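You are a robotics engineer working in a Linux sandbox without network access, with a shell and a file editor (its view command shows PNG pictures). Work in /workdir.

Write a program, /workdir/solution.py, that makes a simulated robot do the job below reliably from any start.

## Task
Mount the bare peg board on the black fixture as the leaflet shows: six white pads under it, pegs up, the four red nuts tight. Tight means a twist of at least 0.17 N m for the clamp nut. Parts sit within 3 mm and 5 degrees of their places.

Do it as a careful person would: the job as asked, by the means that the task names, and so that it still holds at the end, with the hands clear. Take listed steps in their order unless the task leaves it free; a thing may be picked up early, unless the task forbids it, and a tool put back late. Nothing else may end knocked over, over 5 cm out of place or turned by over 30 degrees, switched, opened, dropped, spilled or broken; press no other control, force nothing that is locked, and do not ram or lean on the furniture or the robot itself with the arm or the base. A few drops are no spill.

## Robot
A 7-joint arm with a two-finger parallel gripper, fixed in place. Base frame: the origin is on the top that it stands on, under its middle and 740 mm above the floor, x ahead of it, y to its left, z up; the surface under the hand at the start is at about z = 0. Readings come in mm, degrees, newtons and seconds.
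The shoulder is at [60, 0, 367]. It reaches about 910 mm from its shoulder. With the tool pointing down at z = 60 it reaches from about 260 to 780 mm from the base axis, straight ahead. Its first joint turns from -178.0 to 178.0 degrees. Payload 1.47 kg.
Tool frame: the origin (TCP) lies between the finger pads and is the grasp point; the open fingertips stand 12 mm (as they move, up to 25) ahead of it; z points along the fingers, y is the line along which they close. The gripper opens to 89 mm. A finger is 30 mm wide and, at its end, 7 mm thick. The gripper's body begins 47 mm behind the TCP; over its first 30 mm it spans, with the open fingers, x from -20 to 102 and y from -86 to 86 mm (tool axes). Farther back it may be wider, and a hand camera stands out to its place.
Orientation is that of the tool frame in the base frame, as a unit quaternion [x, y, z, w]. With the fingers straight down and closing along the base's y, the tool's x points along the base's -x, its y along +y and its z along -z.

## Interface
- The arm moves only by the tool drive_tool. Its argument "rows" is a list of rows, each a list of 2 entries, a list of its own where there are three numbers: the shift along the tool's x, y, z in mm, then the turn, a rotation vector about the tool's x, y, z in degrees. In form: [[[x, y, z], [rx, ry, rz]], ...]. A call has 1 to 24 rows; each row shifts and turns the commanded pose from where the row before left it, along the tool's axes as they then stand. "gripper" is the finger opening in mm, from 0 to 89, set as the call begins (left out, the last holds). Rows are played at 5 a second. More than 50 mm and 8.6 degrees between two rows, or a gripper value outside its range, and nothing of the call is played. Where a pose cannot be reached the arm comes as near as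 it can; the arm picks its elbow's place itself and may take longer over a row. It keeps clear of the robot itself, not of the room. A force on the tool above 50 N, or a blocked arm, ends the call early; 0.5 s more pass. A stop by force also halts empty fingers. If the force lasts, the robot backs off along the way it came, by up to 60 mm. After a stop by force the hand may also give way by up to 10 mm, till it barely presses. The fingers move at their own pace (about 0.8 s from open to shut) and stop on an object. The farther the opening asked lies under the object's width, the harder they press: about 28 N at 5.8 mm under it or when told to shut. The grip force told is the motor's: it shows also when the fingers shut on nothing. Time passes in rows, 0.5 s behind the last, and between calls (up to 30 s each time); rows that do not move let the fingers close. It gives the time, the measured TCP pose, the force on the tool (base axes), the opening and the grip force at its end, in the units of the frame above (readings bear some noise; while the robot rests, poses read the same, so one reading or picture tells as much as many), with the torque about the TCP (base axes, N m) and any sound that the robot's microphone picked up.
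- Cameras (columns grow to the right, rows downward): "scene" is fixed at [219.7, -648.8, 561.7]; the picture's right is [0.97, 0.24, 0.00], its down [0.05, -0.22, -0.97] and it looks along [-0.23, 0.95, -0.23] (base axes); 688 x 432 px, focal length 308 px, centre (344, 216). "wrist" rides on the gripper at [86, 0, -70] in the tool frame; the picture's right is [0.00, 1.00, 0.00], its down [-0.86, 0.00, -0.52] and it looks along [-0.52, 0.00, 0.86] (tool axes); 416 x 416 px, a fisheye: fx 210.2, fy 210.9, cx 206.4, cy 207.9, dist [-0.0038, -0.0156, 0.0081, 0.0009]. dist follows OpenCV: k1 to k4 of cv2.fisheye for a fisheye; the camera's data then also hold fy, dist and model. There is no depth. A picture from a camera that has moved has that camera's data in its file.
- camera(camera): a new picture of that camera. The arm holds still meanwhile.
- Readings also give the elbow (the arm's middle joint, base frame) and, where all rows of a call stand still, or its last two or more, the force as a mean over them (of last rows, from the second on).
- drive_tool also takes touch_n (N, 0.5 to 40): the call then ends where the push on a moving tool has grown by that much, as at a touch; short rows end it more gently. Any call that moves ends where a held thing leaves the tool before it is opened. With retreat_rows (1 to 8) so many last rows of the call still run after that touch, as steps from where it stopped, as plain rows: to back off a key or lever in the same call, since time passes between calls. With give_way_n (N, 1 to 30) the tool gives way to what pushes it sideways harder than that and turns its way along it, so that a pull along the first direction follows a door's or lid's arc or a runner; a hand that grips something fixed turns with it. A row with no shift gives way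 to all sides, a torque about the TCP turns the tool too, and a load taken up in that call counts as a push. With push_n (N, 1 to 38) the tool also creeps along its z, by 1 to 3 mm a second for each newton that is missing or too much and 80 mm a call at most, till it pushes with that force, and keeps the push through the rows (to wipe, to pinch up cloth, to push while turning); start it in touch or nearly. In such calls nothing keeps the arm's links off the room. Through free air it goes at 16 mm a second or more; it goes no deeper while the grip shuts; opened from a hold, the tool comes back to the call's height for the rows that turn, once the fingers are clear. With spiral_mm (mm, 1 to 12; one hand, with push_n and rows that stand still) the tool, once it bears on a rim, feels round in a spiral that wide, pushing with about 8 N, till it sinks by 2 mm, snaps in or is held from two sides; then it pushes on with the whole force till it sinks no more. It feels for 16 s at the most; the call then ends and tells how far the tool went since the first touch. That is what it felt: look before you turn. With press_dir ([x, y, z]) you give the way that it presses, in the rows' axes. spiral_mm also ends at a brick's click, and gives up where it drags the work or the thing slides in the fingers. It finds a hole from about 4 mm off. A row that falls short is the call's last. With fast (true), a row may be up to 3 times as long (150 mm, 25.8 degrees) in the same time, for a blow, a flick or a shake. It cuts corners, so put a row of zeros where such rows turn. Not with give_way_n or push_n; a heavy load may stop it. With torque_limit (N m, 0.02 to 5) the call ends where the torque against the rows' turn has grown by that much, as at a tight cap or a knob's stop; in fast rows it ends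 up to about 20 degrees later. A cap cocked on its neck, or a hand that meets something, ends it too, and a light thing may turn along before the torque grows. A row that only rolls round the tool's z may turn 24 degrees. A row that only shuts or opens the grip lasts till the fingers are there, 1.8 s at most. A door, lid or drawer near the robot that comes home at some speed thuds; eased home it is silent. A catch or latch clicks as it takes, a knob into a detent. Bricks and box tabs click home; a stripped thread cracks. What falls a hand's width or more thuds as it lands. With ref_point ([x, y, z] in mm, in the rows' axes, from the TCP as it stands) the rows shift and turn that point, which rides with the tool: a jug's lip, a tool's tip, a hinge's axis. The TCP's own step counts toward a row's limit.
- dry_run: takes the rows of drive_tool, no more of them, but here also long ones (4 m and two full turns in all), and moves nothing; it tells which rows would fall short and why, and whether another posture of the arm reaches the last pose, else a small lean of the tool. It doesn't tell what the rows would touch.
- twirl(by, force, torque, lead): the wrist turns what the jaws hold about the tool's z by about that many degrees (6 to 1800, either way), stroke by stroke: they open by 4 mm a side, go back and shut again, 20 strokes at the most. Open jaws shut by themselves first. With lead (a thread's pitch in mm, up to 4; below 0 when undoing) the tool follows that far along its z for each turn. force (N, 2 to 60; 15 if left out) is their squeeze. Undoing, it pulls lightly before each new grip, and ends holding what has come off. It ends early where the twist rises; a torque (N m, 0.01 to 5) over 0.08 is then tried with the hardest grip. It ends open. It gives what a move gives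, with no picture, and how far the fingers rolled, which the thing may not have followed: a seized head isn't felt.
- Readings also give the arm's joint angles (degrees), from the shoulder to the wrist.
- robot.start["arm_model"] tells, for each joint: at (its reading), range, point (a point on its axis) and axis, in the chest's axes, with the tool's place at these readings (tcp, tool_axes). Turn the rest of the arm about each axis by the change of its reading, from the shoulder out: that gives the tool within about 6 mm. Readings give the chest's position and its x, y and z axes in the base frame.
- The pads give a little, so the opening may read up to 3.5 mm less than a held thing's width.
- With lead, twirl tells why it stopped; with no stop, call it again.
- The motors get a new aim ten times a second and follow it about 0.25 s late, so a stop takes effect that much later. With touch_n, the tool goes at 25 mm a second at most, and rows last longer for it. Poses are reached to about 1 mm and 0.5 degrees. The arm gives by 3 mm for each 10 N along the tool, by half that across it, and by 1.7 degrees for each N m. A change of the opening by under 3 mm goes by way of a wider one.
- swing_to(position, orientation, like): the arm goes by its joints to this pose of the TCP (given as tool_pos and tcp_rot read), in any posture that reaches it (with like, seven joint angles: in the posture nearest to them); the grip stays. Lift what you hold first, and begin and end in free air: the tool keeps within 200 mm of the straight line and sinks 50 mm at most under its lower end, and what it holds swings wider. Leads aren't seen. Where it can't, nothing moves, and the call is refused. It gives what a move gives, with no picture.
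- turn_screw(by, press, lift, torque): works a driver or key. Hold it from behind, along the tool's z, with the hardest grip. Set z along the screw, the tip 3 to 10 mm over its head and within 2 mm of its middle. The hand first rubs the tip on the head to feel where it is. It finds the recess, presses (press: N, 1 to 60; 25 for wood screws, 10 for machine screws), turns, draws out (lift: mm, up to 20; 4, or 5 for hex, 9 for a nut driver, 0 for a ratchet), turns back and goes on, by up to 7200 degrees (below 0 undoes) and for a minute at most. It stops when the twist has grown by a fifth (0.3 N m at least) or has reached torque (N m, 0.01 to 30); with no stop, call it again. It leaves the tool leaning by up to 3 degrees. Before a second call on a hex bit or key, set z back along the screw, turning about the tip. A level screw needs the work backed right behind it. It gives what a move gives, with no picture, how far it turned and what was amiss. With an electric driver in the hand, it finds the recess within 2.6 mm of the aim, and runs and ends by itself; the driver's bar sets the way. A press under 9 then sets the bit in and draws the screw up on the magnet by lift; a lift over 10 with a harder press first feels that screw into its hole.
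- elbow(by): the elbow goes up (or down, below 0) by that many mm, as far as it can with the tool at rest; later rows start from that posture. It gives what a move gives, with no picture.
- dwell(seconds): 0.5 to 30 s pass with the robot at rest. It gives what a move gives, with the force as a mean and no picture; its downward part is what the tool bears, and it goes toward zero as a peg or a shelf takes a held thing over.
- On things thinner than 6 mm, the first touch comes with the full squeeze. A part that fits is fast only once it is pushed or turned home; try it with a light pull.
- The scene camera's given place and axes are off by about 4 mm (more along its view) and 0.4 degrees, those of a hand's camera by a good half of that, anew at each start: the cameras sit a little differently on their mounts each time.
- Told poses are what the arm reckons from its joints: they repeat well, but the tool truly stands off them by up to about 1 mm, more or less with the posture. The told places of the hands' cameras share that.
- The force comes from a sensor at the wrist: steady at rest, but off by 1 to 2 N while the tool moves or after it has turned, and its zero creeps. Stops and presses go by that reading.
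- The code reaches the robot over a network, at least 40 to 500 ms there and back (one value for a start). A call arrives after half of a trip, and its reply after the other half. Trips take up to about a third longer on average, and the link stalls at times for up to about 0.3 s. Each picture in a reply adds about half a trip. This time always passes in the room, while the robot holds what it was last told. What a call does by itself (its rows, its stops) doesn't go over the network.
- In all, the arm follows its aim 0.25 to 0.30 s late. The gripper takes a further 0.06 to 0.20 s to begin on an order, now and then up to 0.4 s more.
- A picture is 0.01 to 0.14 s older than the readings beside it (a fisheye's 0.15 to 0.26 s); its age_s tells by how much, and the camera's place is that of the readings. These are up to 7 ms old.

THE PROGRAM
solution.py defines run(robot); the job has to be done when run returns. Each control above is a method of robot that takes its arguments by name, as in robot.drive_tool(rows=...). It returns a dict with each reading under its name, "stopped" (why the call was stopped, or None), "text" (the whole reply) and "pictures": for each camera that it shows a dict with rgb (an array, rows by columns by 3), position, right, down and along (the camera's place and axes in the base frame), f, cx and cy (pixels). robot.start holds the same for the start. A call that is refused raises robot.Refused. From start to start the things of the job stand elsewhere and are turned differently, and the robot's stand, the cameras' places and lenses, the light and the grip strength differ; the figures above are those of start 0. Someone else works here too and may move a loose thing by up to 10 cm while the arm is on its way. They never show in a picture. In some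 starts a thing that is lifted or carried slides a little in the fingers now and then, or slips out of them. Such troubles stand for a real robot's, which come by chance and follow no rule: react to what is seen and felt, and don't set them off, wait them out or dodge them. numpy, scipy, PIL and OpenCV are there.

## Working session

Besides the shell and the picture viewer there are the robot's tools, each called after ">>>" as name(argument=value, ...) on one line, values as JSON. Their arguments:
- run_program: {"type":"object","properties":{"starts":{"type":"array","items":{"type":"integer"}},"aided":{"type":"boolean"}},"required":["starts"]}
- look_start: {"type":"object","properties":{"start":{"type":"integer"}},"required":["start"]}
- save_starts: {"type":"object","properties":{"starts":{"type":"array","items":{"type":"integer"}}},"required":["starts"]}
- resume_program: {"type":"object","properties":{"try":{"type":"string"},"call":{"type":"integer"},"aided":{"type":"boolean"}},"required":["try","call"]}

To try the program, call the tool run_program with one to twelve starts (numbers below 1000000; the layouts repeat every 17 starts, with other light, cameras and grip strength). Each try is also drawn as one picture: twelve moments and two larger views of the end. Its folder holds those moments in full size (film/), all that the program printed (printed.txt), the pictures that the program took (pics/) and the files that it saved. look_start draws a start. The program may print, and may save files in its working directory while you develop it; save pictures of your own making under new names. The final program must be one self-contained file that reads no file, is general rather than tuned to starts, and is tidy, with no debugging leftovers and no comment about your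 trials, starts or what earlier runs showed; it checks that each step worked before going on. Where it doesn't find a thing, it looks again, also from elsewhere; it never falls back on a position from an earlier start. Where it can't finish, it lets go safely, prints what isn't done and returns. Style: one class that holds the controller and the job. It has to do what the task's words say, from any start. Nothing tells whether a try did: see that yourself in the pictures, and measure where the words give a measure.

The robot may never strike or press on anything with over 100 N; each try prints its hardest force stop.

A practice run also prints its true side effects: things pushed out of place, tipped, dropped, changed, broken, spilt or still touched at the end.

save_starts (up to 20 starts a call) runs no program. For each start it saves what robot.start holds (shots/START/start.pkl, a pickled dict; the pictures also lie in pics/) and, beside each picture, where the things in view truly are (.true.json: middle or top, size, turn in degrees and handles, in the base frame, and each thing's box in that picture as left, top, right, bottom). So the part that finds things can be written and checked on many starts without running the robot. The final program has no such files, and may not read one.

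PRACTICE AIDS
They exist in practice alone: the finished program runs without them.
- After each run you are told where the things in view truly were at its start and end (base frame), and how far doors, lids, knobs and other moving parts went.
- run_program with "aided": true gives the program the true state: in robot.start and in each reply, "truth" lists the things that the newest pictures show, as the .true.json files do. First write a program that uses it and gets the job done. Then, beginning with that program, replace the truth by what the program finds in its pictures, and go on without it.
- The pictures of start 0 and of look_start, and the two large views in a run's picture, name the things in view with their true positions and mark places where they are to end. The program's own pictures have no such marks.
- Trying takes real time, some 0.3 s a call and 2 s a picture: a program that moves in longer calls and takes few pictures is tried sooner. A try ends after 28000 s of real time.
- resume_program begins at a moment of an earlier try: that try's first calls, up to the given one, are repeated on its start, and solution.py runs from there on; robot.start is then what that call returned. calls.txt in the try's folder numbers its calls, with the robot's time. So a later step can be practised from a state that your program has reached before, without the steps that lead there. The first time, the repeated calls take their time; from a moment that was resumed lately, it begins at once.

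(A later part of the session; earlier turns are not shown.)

>>> run_program(starts=[51,52,53,54,55,56,57,58,59,60,61,62], aided=false)

```text
start 51: the program ran to its end; ended at 1037 s after 403 calls; force stops 0; side effects: none; picture: runs/032_start51/film.png
truly, at the start (base frame, mm): spacer pad middle [263.0, 390.0, 7.0], turned 59.0 degrees; spacer pad middle [311.0, 146.0, 7.0], turned 0.0 degrees; spacer pad middle [381.0, 102.0, 7.0], turned 65.0 degrees; spacer pad middle [155.0, 313.0, 7.0], turned -146.0 degrees; spacer pad middle [191.0, 151.0, 7.0], turned 157.0 degrees; spacer pad middle [226.0, 315.0, 7.0], turned -106.0 degrees; bare peg board middle [735.0, 240.0, 47.0], turned 0.0 degrees; clamp nut middle [324.0, 279.0, 8.0], turned -112.0 degrees; clamp nut middle [471.0, 10.0, 8.0], turned 145.0 degrees; clamp nut middle [622.0, 183.0, 8.0], turned 1.0 degrees; clamp nut middle [575.0, 46.0, 8.0], turned 15.0 degrees
truly, at the end (base frame, mm): spacer pad middle [376.0, 184.0, 19.0], turned 0.0 degrees; spacer pad middle [488.0, 240.0, 19.0], turned 0.0 degrees; spacer pad middle [432.0, 240.0, 19.0], turned 60.0 degrees; spacer pad middle [544.0, 184.0, 19.0], turned 180.0 degrees; spacer pad middle [376.0, 296.0, 19.0], turned 120.0 degrees; spacer pad middle [544.0, 296.0, 19.0], turned -120.0 degrees; bare peg board middle [459.0, 241.0, 26.0], turned 0.0 degrees; clamp nut middle [544.0, 184.0, 34.0], turned -12.0 degrees; clamp nut middle [544.0, 296.0, 34.0], turned -97.0 degrees; clamp nut middle [376.0, 184.0, 34.0], turned 97.0 degrees; clamp nut middle [376.0, 296.0, 34.0], turned 140.0 degrees; fixture leaflet middle [564.0, 505.0, 133.0], turned 4.0 degrees; four-stud bridge middle [70.0, 285.0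, 12.0], turned 0.0 degrees; brown led block middle [70.0, 165.0, 13.0], turned 0.0 degrees
The board is mounted and its four nuts are tight.

start 52: the program ran to its end; ended at 1074 s after 385 calls; force stops 0; side effects: none; picture: runs/032_start52/film.png
truly, at the start (base frame, mm): spacer pad middle [488.0, 79.0, 7.0], turned 105.0 degrees; spacer pad middle [196.0, 276.0, 7.0], turned -71.0 degrees; spacer pad middle [278.0, 329.0, 7.0], turned -128.0 degrees; spacer pad middle [496.0, 147.0, 7.0], turned -152.0 degrees; spacer pad middle [363.0, 36.0, 7.0], turned -34.0 degrees; spacer pad middle [347.0, 359.0, 7.0], turned -143.0 degrees; bare peg board middle [785.0, 290.0, 47.0], turned 0.0 degrees; clamp nut middle [587.0, 390.0, 8.0], turned -67.0 degrees; clamp nut middle [323.0, 272.0, 8.0], turned -130.0 degrees; clamp nut middle [666.0, 330.0, 8.0], turned 141.0 degrees; clamp nut middle [649.0, 216.0, 8.0], turned 151.0 degrees
truly, at the end (base frame, mm): spacer pad middle [538.0, 290.0, 19.0], turned 120.0 degrees; spacer pad middle [594.0, 234.0, 19.0], turned -120.0 degrees; spacer pad middle [426.0, 234.0, 19.0], turned 180.0 degrees; spacer pad middle [482.0, 290.0, 19.0], turned -120.0 degrees; spacer pad middle [426.0, 346.0, 19.0], turned 0.0 degrees; spacer pad middle [594.0, 346.0, 19.0], turned -120.0 degrees; bare peg board middle [509.0, 290.0, 26.0], turned 0.0 degrees; clamp nut middle [594.0, 234.0, 34.0], turned -2.0 degrees; clamp nut middle [594.0, 346.0, 34.0], turned -30.0 degrees; clamp nut middle [426.0, 234.0, 34.0], turned -139.0 degrees; clamp nut middle [426.0, 346.0, 34.0], turned -82.0 degrees; fixture leaflet middle [579.0, 561.0, 133.0], turned 4.0 degrees; brown led block middle [120.0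, 215.0, 13.0], turned 0.0 degrees
The board is mounted and its four nuts are tight.

start 53: the program ran to its end; ended at 1160 s after 394 calls; force stops 0; side effects: none; picture: runs/032_start53/film.png
truly, at the start (base frame, mm): spacer pad middle [286.0, 156.0, 7.0], turned -124.0 degrees; spacer pad middle [325.0, 61.0, 7.0], turned 0.0 degrees; spacer pad middle [275.0, 217.0, 7.0], turned 125.0 degrees; spacer pad middle [209.0, 322.0, 7.0], turned 37.0 degrees; spacer pad middle [500.0, 163.0, 7.0], turned 40.0 degrees; spacer pad middle [138.0, 460.0, 7.0], turned 32.0 degrees; bare peg board middle [685.0, 290.0, 47.0], turned 0.0 degrees; clamp nut middle [278.0, 372.0, 8.0], turned -175.0 degrees; clamp nut middle [90.0, 302.0, 8.0], turned -179.0 degrees; clamp nut middle [587.0, 251.0, 8.0], turned 50.0 degrees; clamp nut middle [577.0, 320.0, 8.0], turned 89.0 degrees; fixture leaflet middle [465.0, 573.0, 133.0], turned 1.0 degrees
truly, at the end (base frame, mm): spacer pad middle [438.0, 290.0, 19.0], turned -120.0 degrees; spacer pad middle [494.0, 346.0, 19.0], turned 0.0 degrees; spacer pad middle [494.0, 234.0, 19.0], turned 120.0 degrees; spacer pad middle [382.0, 290.0, 19.0], turned 0.0 degrees; spacer pad middle [326.0, 234.0, 19.0], turned 60.0 degrees; spacer pad middle [326.0, 346.0, 19.0], turned 0.0 degrees; bare peg board middle [409.0, 290.0, 26.0], turned 0.0 degrees; clamp nut middle [494.0, 234.0, 34.0], turned -47.0 degrees; clamp nut middle [326.0, 346.0, 34.0], turned -142.0 degrees; clamp nut middle [326.0, 234.0, 34.0], turned 144.0 degrees; clamp nut middle [494.0, 346.0, 34.0], turned -165.0 degrees; fixture leaflet middle [465.0, 573.0, 133.0], turned 1.0 degrees; four-stud bridge middle [20.0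, 335.0, 12.0], turned 0.0 degrees; brown led block middle [20.0, 215.0, 13.0], turned 0.0 degrees
The board is mounted and its four nuts are tight.

start 54: the program ran to its end; ended at 1105 s after 415 calls; force stops 0; side effects: none; picture: runs/032_start54/film.png
truly, at the start (base frame, mm): spacer pad middle [245.0, 177.0, 7.0], turned 24.0 degrees; spacer pad middle [254.0, 422.0, 7.0], turned -4.0 degrees; spacer pad middle [424.0, 139.0, 7.0], turned 91.0 degrees; spacer pad middle [262.0, 274.0, 7.0], turned 40.0 degrees; spacer pad middle [123.0, 230.0, 7.0], turned -161.0 degrees; spacer pad middle [255.0, 365.0, 7.0], turned -158.0 degrees; bare peg board middle [685.0, 290.0, 47.0], turned 0.0 degrees; clamp nut middle [338.0, 174.0, 8.0], turned -78.0 degrees; clamp nut middle [544.0, 277.0, 8.0], turned 126.0 degrees; clamp nut middle [185.0, 222.0, 8.0], turned 117.0 degrees; clamp nut middle [604.0, 314.0, 8.0], turned -112.0 degrees
truly, at the end (base frame, mm): spacer pad middle [382.0, 290.0, 19.0], turned 0.0 degrees; spacer pad middle [494.0, 346.0, 19.0], turned -60.0 degrees; spacer pad middle [438.0, 290.0, 19.0], turned 119.0 degrees; spacer pad middle [326.0, 234.0, 19.0], turned 60.0 degrees; spacer pad middle [494.0, 234.0, 19.0], turned 180.0 degrees; spacer pad middle [326.0, 346.0, 19.0], turned -120.0 degrees; bare peg board middle [409.0, 289.0, 26.0], turned 0.0 degrees; clamp nut middle [326.0, 234.0, 34.0], turned -39.0 degrees; clamp nut middle [326.0, 346.0, 34.0], turned -133.0 degrees; clamp nut middle [494.0, 346.0, 34.0], turned 178.0 degrees; clamp nut middle [494.0, 234.0, 34.0], turned 179.0 degrees; fixture leaflet middle [550.0, 539.0, 133.0], turned -1.0 degrees; four-stud bridge middle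 [20.0, 335.0, 12.0], turned 0.0 degrees; brown led block middle [20.0, 215.0, 13.0], turned 0.0 degrees
The board is mounted and its four nuts are tight.

start 55: the program ran to its end; ended at 1079 s after 397 calls; force stops 0; side effects: none; picture: runs/032_start55/film.png
truly, at the start (base frame, mm): spacer pad middle [142.0, -170.0, 7.0], turned -48.0 degrees; spacer pad middle [77.0, -292.0, 7.0], turned -158.0 degrees; spacer pad middle [55.0, -195.0, 7.0], turned 85.0 degrees; spacer pad middle [361.0, -316.0, 7.0], turned -166.0 degrees; spacer pad middle [364.0, -496.0, 7.0], turned -110.0 degrees; spacer pad middle [363.0, -120.0, 7.0], turned -167.0 degrees; bare peg board middle [240.0, -685.0, 47.0], turned -90.0 degrees; clamp nut middle [319.0, -202.0, 8.0], turned -19.0 degrees; clamp nut middle [232.0, -193.0, 8.0], turned 159.0 degrees; clamp nut middle [375.0, -173.0, 8.0], turned -96.0 degrees; clamp nut middle [56.0, -459.0, 8.0], turned 43.0 degrees; fixture leaflet middle [525.0, -440.0, 133.0], turned -90.0 degrees; four-stud bridge middle [285.0, -20.0, 12.0], turned -90.0 degrees; brown led block middle [165.0, -20.0, 13.0], turned -90.0 degrees; three-stud bridge middle [270.0, 35.0, 12.0], turned -90.0 degrees; three-stud bridge middle [165.0, 35.0, 12.0], turned -90.0 degrees
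truly, at the end (base frame, mm): spacer pad middle [184.0, -494.0, 19.0], turned -30.0 degrees; spacer pad middle [240.0, -382.0, 19.0], turned -150.0 degrees; spacer pad middle [296.0, -325.0, 19.0], turned 90.0 degrees; spacer pad middle [184.0, -326.0, 19.0], turned -30.0 degrees; spacer pad middle [296.0, -494.0, 19.0], turned 29.0 degrees; spacer pad middle [240.0, -437.0, 19.0], turned 150.0 degrees; bare peg board middle [240.0, -410.0, 26.0], turned -90.0 degrees; clamp nut middle [184.0, -494.0, 34.0], turned 23.0 degrees; clamp nut middle [184.0, -326.0, 34.0], turned -150.0 degrees; clamp nut middle [296.0, -326.0, 34.0], turned -7.0 degrees; clamp nut middle [296.0, -494.0, 34.0], turned 151.0 degrees; fixture leaflet middle [525.0, -440.0, 133.0], turned -90.0 degrees; four-stud bridge middle [285.0, -20.0, 12.0], turned -90.0 degrees; brown led block middle [165.0, -20.0, 13.0], turned -90.0 degrees
The board is mounted and its four nuts are tight.

start 56: the program ran to its end; ended at 970 s after 372 calls; force stops 0; side effects: none; picture: runs/032_start56/film.png
truly, at the start (base frame, mm): spacer pad middle [346.0, 168.0, 7.0], turned 129.0 degrees; spacer pad middle [242.0, 143.0, 7.0], turned 32.0 degrees; spacer pad middle [166.0, 247.0, 7.0], turned 129.0 degrees; spacer pad middle [239.0, 376.0, 7.0], turned 77.0 degrees; spacer pad middle [481.0, 112.0, 7.0], turned -26.0 degrees; spacer pad middle [239.0, 226.0, 7.0], turned -126.0 degrees; bare peg board middle [685.0, 290.0, 47.0], turned 0.0 degrees; clamp nut middle [308.0, 419.0, 8.0], turned -129.0 degrees; clamp nut middle [609.0, 431.0, 8.0], turned 11.0 degrees; clamp nut middle [425.0, 398.0, 8.0], turned -29.0 degrees; clamp nut middle [571.0, 309.0, 8.0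], turned -24.0 degrees; fixture leaflet middle [386.0, 571.0, 133.0], turned 0.0 degrees
truly, at the end (base frame, mm): spacer pad middle [326.0, 346.0, 19.0], turned 60.0 degrees; spacer pad middle [326.0, 234.0, 19.0], turned 0.0 degrees; spacer pad middle [494.0, 234.0, 19.0], turned 119.0 degrees; spacer pad middle [382.0, 290.0, 19.0], turned 60.0 degrees; spacer pad middle [438.0, 290.0, 19.0], turned 0.0 degrees; spacer pad middle [494.0, 346.0, 19.0], turned -120.0 degrees; bare peg board middle [409.0, 290.0, 26.0], turned 0.0 degrees; clamp nut middle [326.0, 346.0, 34.0], turned -47.0 degrees; clamp nut middle [326.0, 234.0, 34.0], turned 107.0 degrees; clamp nut middle [494.0, 234.0, 34.0], turned 60.0 degrees; clamp nut middle [494.0, 346.0, 34.0], turned 75.0 degrees; fixture leaflet middle [386.0, 571.0, 133.0], turned 0.0 degrees; four-stud bridge middle [20.0, 335.0, 12.0], turned 0.0 degrees; brown led block middle [20.0, 215.0, 13.0], turned 0.0 degrees
The board is mounted and its four nuts are tight.

start 57: the program ran to its end; ended at 1008 s after 403 calls; force stops 0; side effects: none; picture: runs/032_start57/film.png
truly, at the start (base frame, mm): spacer pad middle [259.0, -140.0, 7.0], turned 152.0 degrees; spacer pad middle [354.0, 74.0, 7.0], turned 173.0 degrees; spacer pad middle [228.0, 136.0, 7.0], turned -49.0 degrees; spacer pad middle [323.0, -188.0, 7.0], turned -16.0 degrees; spacer pad middle [370.0, -9.0, 7.0], turned 18.0 degrees; spacer pad middle [266.0, 13.0, 7.0], turned -47.0 degrees; bare peg board middle [654.0, -315.0, 47.0], turned -45.0 degrees; clamp nut middle [520.0, -9.0, 8.0], turned 13.0 degrees; clamp nut middle [608.0, -76.0, 8.0], turned 123.0 degrees; clamp nut middle [560.0, -222.0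, 8.0], turned 69.0 degrees; clamp nut middle [371.0, -254.0, 8.0], turned 55.0 degrees; fixture leaflet middle [675.0, 69.0, 133.0], turned -45.0 degrees; four-stud bridge middle [216.0, 187.0, 12.0], turned -45.0 degrees; black resistor block middle [240.0, 290.0, 12.0], turned -45.0 degrees; three-stud bridge middle [166.0, 216.0, 12.0], turned -45.0 degrees; brown led block middle [131.0, 103.0, 13.0], turned -45.0 degrees
truly, at the end (base frame, mm): spacer pad middle [361.0, -100.0, 19.0], turned -165.0 degrees; spacer pad middle [480.0, -140.0, 19.0], turned 135.0 degrees; spacer pad middle [480.0, -219.0, 19.0], turned -105.0 degrees; spacer pad middle [440.0, -101.0, 19.0], turned 15.0 degrees; spacer pad middle [440.0, -21.0, 19.0], turned 75.0 degrees; spacer pad middle [559.0, -140.0, 19.0], turned -47.0 degrees; bare peg board middle [460.0, -120.0, 26.0], turned -45.0 degrees; clamp nut middle [440.0, -21.0, 34.0], turned 15.0 degrees; clamp nut middle [559.0, -140.0, 34.0], turned -155.0 degrees; clamp nut middle [479.0, -219.0, 34.0], turned 168.0 degrees; clamp nut middle [361.0, -100.0, 34.0], turned 123.0 degrees; fixture leaflet middle [675.0, 69.0, 133.0], turned -45.0 degrees; four-stud bridge middle [216.0, 187.0, 12.0], turned -45.0 degrees; brown led block middle [131.0, 103.0, 13.0], turned -45.0 degrees
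The board is mounted and its four nuts are tight.

start 58: the program ran to its end; ended at 1038 s after 385 calls; force stops 0; side effects: none; picture: runs/032_start58/film.png
truly, at the start (base frame, mm): spacer pad middle [594.0, 68.0, 7.0], turned -170.0 degrees; spacer pad middle [340.0, 209.0, 7.0], turned 173.0 degrees; spacer pad middle [325.0, 338.0, 7.0], turned 90.0 degrees; spacer pad middle [415.0, 35.0, 7.0], turned -145.0 degrees; spacer pad middle [467.0, 358.0, 7.0], turned 161.0 degrees; spacer pad middle [325.0, 282.0, 7.0], turned 37.0 degrees; bare peg board middle [835.0, 240.0, 47.0], turned 0.0 degrees; clamp nut middle [723.0, 323.0, 8.0], turned 120.0 degrees; clamp nut middle [708.0, 202.0, 8.0], turned -50.0 degrees; clamp nut middle [690.0, 135.0, 8.0], turned -177.0 degrees; clamp nut middle [482.0, 96.0, 8.0], turned 50.0 degrees; brown led block middle [170.0, 165.0, 13.0], turned 0.0 degrees; four-stud bridge middle [170.0, 285.0, 12.0], turned 0.0 degrees
truly, at the end (base frame, mm): spacer pad middle [588.0, 240.0, 19.0], turned -120.0 degrees; spacer pad middle [644.0, 296.0, 19.0], turned -180.0 degrees; spacer pad middle [476.0, 184.0, 19.0], turned 60.0 degrees; spacer pad middle [532.0, 240.0, 19.0], turned -120.0 degrees; spacer pad middle [644.0, 184.0, 19.0], turned -60.0 degrees; spacer pad middle [476.0, 296.0, 19.0], turned 0.0 degrees; bare peg board middle [560.0, 240.0, 26.0], turned 0.0 degrees; clamp nut middle [644.0, 184.0, 34.0], turned -159.0 degrees; clamp nut middle [476.0, 184.0, 34.0], turned 31.0 degrees; clamp nut middle [476.0, 296.0, 34.0], turned -8.0 degrees; clamp nut middle [644.0, 296.0, 34.0], turned 150.0 degrees; fixture leaflet middle [595.0, 520.0, 133.0], turned 2.0 degrees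; four-stud bridge middle [170.0, 285.0, 12.0], turned 0.0 degrees; brown led block middle [170.0, 165.0, 13.0], turned 0.0 degrees
The board is mounted and its four nuts are tight.

start 59: the program ran to its end; ended at 1023 s after 386 calls; force stops 0; side effects: none; picture: runs/032_start59/film.png
truly, at the start (base frame, mm): spacer pad middle [155.0, 466.0, 7.0], turned 108.0 degrees; spacer pad middle [384.0, 114.0, 7.0], turned -5.0 degrees; spacer pad middle [116.0, 393.0, 7.0], turned 48.0 degrees; spacer pad middle [93.0, 262.0, 7.0], turned -156.0 degrees; spacer pad middle [452.0, 166.0, 7.0], turned 48.0 degrees; spacer pad middle [468.0, 430.0, 7.0], turned -171.0 degrees; bare peg board middle [685.0, 290.0, 47.0], turned 0.0 degrees; clamp nut middle [621.0, 360.0, 8.0], turned 4.0 degrees; clamp nut middle [522.0, 400.0, 8.0], turned 132.0 degrees; clamp nut middle [174.0, 393.0, 8.0], turned 127.0 degrees; clamp nut middle [384.0, 173.0, 8.0], turned 93.0 degrees
truly, at the end (base frame, mm): spacer pad middle [326.0, 234.0, 19.0], turned 0.0 degrees; spacer pad middle [438.0, 290.0, 19.0], turned 0.0 degrees; spacer pad middle [326.0, 346.0, 19.0], turned -1.0 degrees; spacer pad middle [494.0, 234.0, 19.0], turned 120.0 degrees; spacer pad middle [382.0, 290.0, 19.0], turned -1.0 degrees; spacer pad middle [494.0, 346.0, 19.0], turned -120.0 degrees; bare peg board middle [409.0, 291.0, 26.0], turned 0.0 degrees; clamp nut middle [494.0, 234.0, 34.0], turned 21.0 degrees; clamp nut middle [326.0, 234.0, 34.0], turned 172.0 degrees; clamp nut middle [494.0, 346.0, 34.0], turned 171.0 degrees; clamp nut middle [326.0, 346.0, 34.0], turned 134.0 degrees; fixture leaflet middle [440.0, 575.0, 133.0], turned 0.0 degrees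; four-stud bridge middle [20.0, 335.0, 12.0], turned 0.0 degrees; brown led block middle [20.0, 215.0, 13.0], turned 0.0 degrees
The board is mounted and its four nuts are tight.

start 60: the program ran to its end; ended at 1111 s after 493 calls; force stops 0; side effects: none; picture: runs/032_start60/film.png
truly, at the start (base frame, mm): spacer pad middle [247.0, 401.0, 7.0], turned -52.0 degrees; spacer pad middle [185.0, 39.0, 7.0], turned -77.0 degrees; spacer pad middle [296.0, 151.0, 7.0], turned 114.0 degrees; spacer pad middle [481.0, 126.0, 7.0], turned 10.0 degrees; spacer pad middle [74.0, 253.0, 7.0], turned 149.0 degrees; spacer pad middle [393.0, 160.0, 7.0], turned -48.0 degrees; bare peg board middle [685.0, 290.0, 47.0], turned 0.0 degrees; clamp nut middle [190.0, 252.0, 8.0], turned 31.0 degrees; clamp nut middle [459.0, 392.0, 8.0], turned 171.0 degrees; clamp nut middle [273.0, 319.0, 8.0], turned -123.0 degrees; clamp nut middle [488.0, 441.0, 8.0], turned -80.0 degrees; four-stud bridge middle [20.0, 335.0, 12.0], turned 0.0 degrees; brown led block middle [20.0, 215.0, 13.0], turned 0.0 degrees; three-stud bridge middle [-35.0, 320.0, 12.0], turned 0.0 degrees; black resistor block middle [-35.0, 425.0, 12.0], turned 0.0 degrees; three-stud bridge middle [-35.0, 215.0, 12.0], turned 0.0 degrees
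truly, at the end (base frame, mm): spacer pad middle [326.0, 234.0, 19.0], turned -60.0 degrees; spacer pad middle [326.0, 346.0, 19.0], turned -60.0 degrees; spacer pad middle [494.0, 346.0, 19.0], turned 120.0 degrees; spacer pad middle [438.0, 290.0, 19.0], turned 0.0 degrees; spacer pad middle [494.0, 234.0, 19.0], turned 120.0 degrees; spacer pad middle [382.0, 290.0, 19.0], turned -60.0 degrees; bare peg board middle [409.0, 290.0, 26.0], turned 0.0 degrees; clamp nut middle [494.0, 346.0, 34.0], turned 98.0 degrees; clamp nut middle [494.0, 234.0, 34.0], turned 158.0 degrees; clamp nut middle [326.0, 234.0, 34.0], turned -61.0 degrees; clamp nut middle [326.0, 346.0, 34.0], turned 79.0 degrees; fixture leaflet middle [440.0, 575.0, 133.0], turned 0.0 degrees; four-stud bridge middle [20.0, 335.0, 12.0], turned 0.0 degrees; brown led block middle [20.0, 215.0, 13.0], turned 0.0 degrees
The board is mounted and its four nuts are tight.

start 61: the program ran to its end; ended at 1311 s after 449 calls; force stops 0; side effects: none; picture: runs/032_start61/film.png
truly, at the start (base frame, mm): spacer pad middle [577.0, 134.0, 7.0], turned 127.0 degrees; spacer pad middle [516.0, 103.0, 7.0], turned -177.0 degrees; spacer pad middle [345.0, 253.0, 7.0], turned -96.0 degrees; spacer pad middle [351.0, 343.0, 7.0], turned 30.0 degrees; spacer pad middle [514.0, 370.0, 7.0], turned 134.0 degrees; spacer pad middle [296.0, 431.0, 7.0], turned 141.0 degrees; bare peg board middle [835.0, 240.0, 47.0], turned 0.0 degrees; clamp nut middle [692.0, 326.0, 8.0], turned 18.0 degrees; clamp nut middle [793.0, 361.0, 8.0], turned 55.0 degrees; clamp nut middle [726.0, 157.0, 8.0], turned -170.0 degrees; clamp nut middle [411.0, 325.0, 8.0], turned -67.0 degrees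; brown led block middle [170.0, 165.0, 13.0], turned 0.0 degrees
truly, at the end (base frame, mm): spacer pad middle [644.0, 184.0, 19.0], turned 60.0 degrees; spacer pad middle [532.0, 240.0, 19.0], turned 180.0 degrees; spacer pad middle [644.0, 296.0, 19.0], turned -120.0 degrees; spacer pad middle [476.0, 184.0, 19.0], turned 60.0 degrees; spacer pad middle [588.0, 240.0, 19.0], turned 120.0 degrees; spacer pad middle [476.0, 297.0, 19.0], turned 59.0 degrees; bare peg board middle [559.0, 241.0, 26.0], turned 0.0 degrees; clamp nut middle [476.0, 296.0, 34.0], turned 114.0 degrees; clamp nut middle [644.0, 184.0, 34.0], turned 132.0 degrees; clamp nut middle [644.0, 296.0, 34.0], turned -73.0 degrees; clamp nut middle [476.0, 184.0, 34.0], turned 26.0 degrees; fixture leaflet middle [590.0, 525.0, 133.0], turned 0.0 degrees; four-stud bridge middle [170.0, 285.0, 12.0], turned 0.0 degrees; brown led block middle [170.0, 165.0, 13.0], turned 0.0 degrees
The board is mounted and its four nuts are tight.

start 62: the program ran to its end; ended at 1063 s after 389 calls; force stops 0; side effects: none; picture: runs/032_start62/film.png
truly, at the start (base frame, mm): spacer pad middle [285.0, 356.0, 7.0], turned -118.0 degrees; spacer pad middle [535.0, 110.0, 7.0], turned 161.0 degrees; spacer pad middle [632.0, 168.0, 7.0], turned 39.0 degrees; spacer pad middle [409.0, 89.0, 7.0], turned -147.0 degrees; spacer pad middle [369.0, 177.0, 7.0], turned -97.0 degrees; spacer pad middle [370.0, 270.0, 7.0], turned 105.0 degrees; bare peg board middle [785.0, 290.0, 47.0], turned 0.0 degrees; clamp nut middle [257.0, 297.0, 8.0], turned -40.0 degrees; clamp nut middle [675.0, 324.0, 8.0], turned -128.0 degrees; clamp nut middle [428.0, 421.0, 8.0], turned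 88.0 degrees; clamp nut middle [513.0, 432.0, 8.0], turned 58.0 degrees
truly, at the end (base frame, mm): spacer pad middle [426.0, 234.0, 19.0], turned -120.0 degrees; spacer pad middle [538.0, 290.0, 19.0], turned 180.0 degrees; spacer pad middle [427.0, 346.0, 19.0], turned 1.0 degrees; spacer pad middle [483.0, 290.0, 19.0], turned -120.0 degrees; spacer pad middle [594.0, 346.0, 19.0], turned -120.0 degrees; spacer pad middle [594.0, 234.0, 19.0], turned 120.0 degrees; bare peg board middle [510.0, 290.0, 26.0], turned 0.0 degrees; clamp nut middle [426.0, 346.0, 34.0], turned 21.0 degrees; clamp nut middle [426.0, 234.0, 34.0], turned -42.0 degrees; clamp nut middle [594.0, 346.0, 34.0], turned 157.0 degrees; clamp nut middle [594.0, 234.0, 34.0], turned 124.0 degrees; fixture leaflet middle [540.0, 574.0, 133.0], turned 0.0 degrees; four-stud bridge middle [120.0, 335.0, 12.0], turned 0.0 degrees; brown led block middle [120.0, 215.0, 13.0], turned 0.0 degrees
The board is mounted and its four nuts are tight.
```

View /workdir/runs/032_start60/film.png

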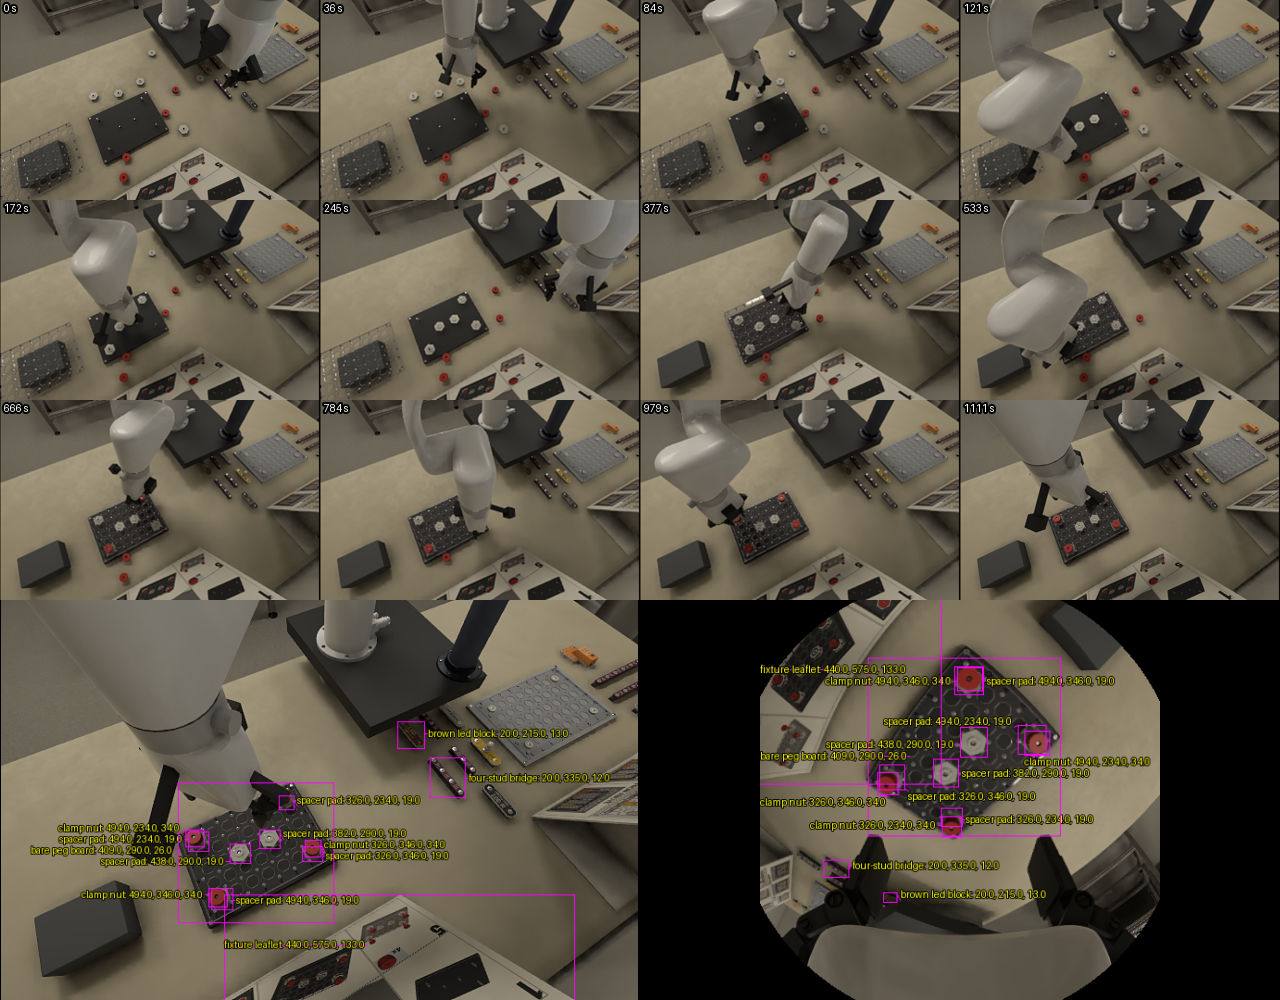

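View /workdir/runs/032_start61/film.png

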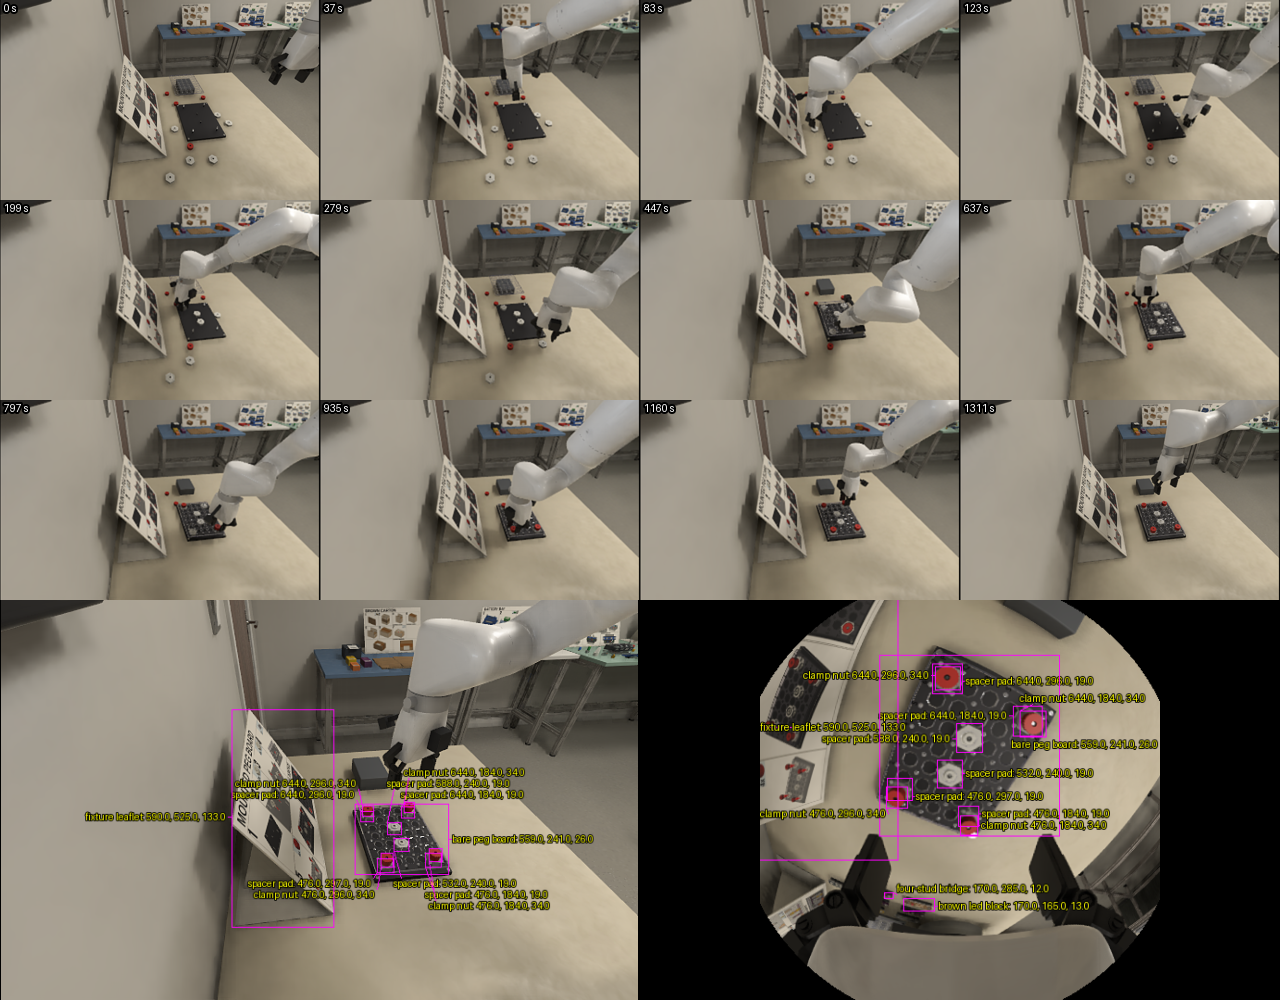

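```bash
cd /workdir; ls runs/032_start60; head -30 runs/032_start60/calls.txt | cut -c1-200; wc -l runs/032_start*/calls.txt
```

```text
calls.txt
film
film.png
pics
printed.txt
solution.py
1 2.5 s drive_tool
2 5.4 s swing_to
3 7.0 s drive_tool
4 7.9 s drive_tool
5 7.9 s camera
6 8.3 s dry_run
7 12.7 s drive_tool
8 13.5 s drive_tool
9 13.6 s camera
10 13.7 s dry_run
11 19.1 s drive_tool
12 22.2 s drive_tool
13 23.0 s drive_tool
14 23.0 s camera
15 23.3 s dry_run
16 25.4 s drive_tool
17 26.2 s drive_tool
18 26.2 s camera
19 26.4 s dry_run
20 29.6 s drive_tool
21 30.4 s drive_tool
22 30.4 s camera
23 30.6 s dry_run
24 33.0 s drive_tool
25 33.8 s drive_tool
26 33.9 s camera
27 34.0 s dry_run
28 35.6 s drive_tool
29 36.4 s drive_tool
30 36.5 s camera
   403 runs/032_start51/calls.txt
   385 runs/032_start52/calls.txt
   394 runs/032_start53/calls.txt
   415 runs/032_start54/calls.txt
   397 runs/032_start55/calls.txt
   372 runs/032_start56/calls.txt
   403 runs/032_start57/calls.txt
   385 runs/032_start58/calls.txt
   386 runs/032_start59/calls.txt
   493 runs/032_start60/calls.txt
   449 runs/032_start61/calls.txt
   389 runs/032_start62/calls.txt
  4871 total
```

```bash
cd /workdir; cat runs/032_start*/calls.txt | awk '{$1="";$2="";$3="";print}' | sort | uniq -c | sort -rn | head -20; for s in 51 52 53 54 55 56 57 58 59 60 61 62; do echo $s $(ls runs/032_start$s/pics/*.png | wc -l) pics, twirls $(grep -c twirl runs/032_start$s/calls.txt), swings $(grep -c swing_to runs/032_start$s/calls.txt); done; ls runs/032_start60/pics | head; cat runs/032_start60/pics/$(ls runs/032_start60/pics | grep json | sed -n 5p)
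```

```text
   3115    drive_tool
    665    dry_run
    532    twirl
    532    camera
     27    swing_to
51 46 pics, twirls 44, swings 2
52 43 pics, twirls 44, swings 1
53 44 pics, twirls 44, swings 2
54 47 pics, twirls 46, swings 2
55 44 pics, twirls 44, swings 2
56 42 pics, twirls 44, swings 2
57 44 pics, twirls 46, swings 2
58 42 pics, twirls 44, swings 4
59 45 pics, twirls 44, swings 2
60 64 pics, twirls 44, swings 3
61 51 pics, twirls 44, swings 2
62 44 pics, twirls 44, swings 3
000_scene.json
000_scene.png
000_wrist.json
000_wrist.png
006_wrist.json
006_wrist.png
011_wrist.json
011_wrist.png
017_wrist.json
017_wrist.png
{"position": [410.5, 289.4, 429.4], "right": [-0.9857, -0.168, -0.0045], "down": [-0.1583, 0.9191, 0.3609], "along": [-0.0565, 0.3564, -0.9326], "f": 210.2, "cx": 206.4, "cy": 207.9, "fy": 210.9, "dist": [-0.0038, -0.0156, 0.0081, 0.0009], "model": "fisheye", "age_s": 0.168}
```

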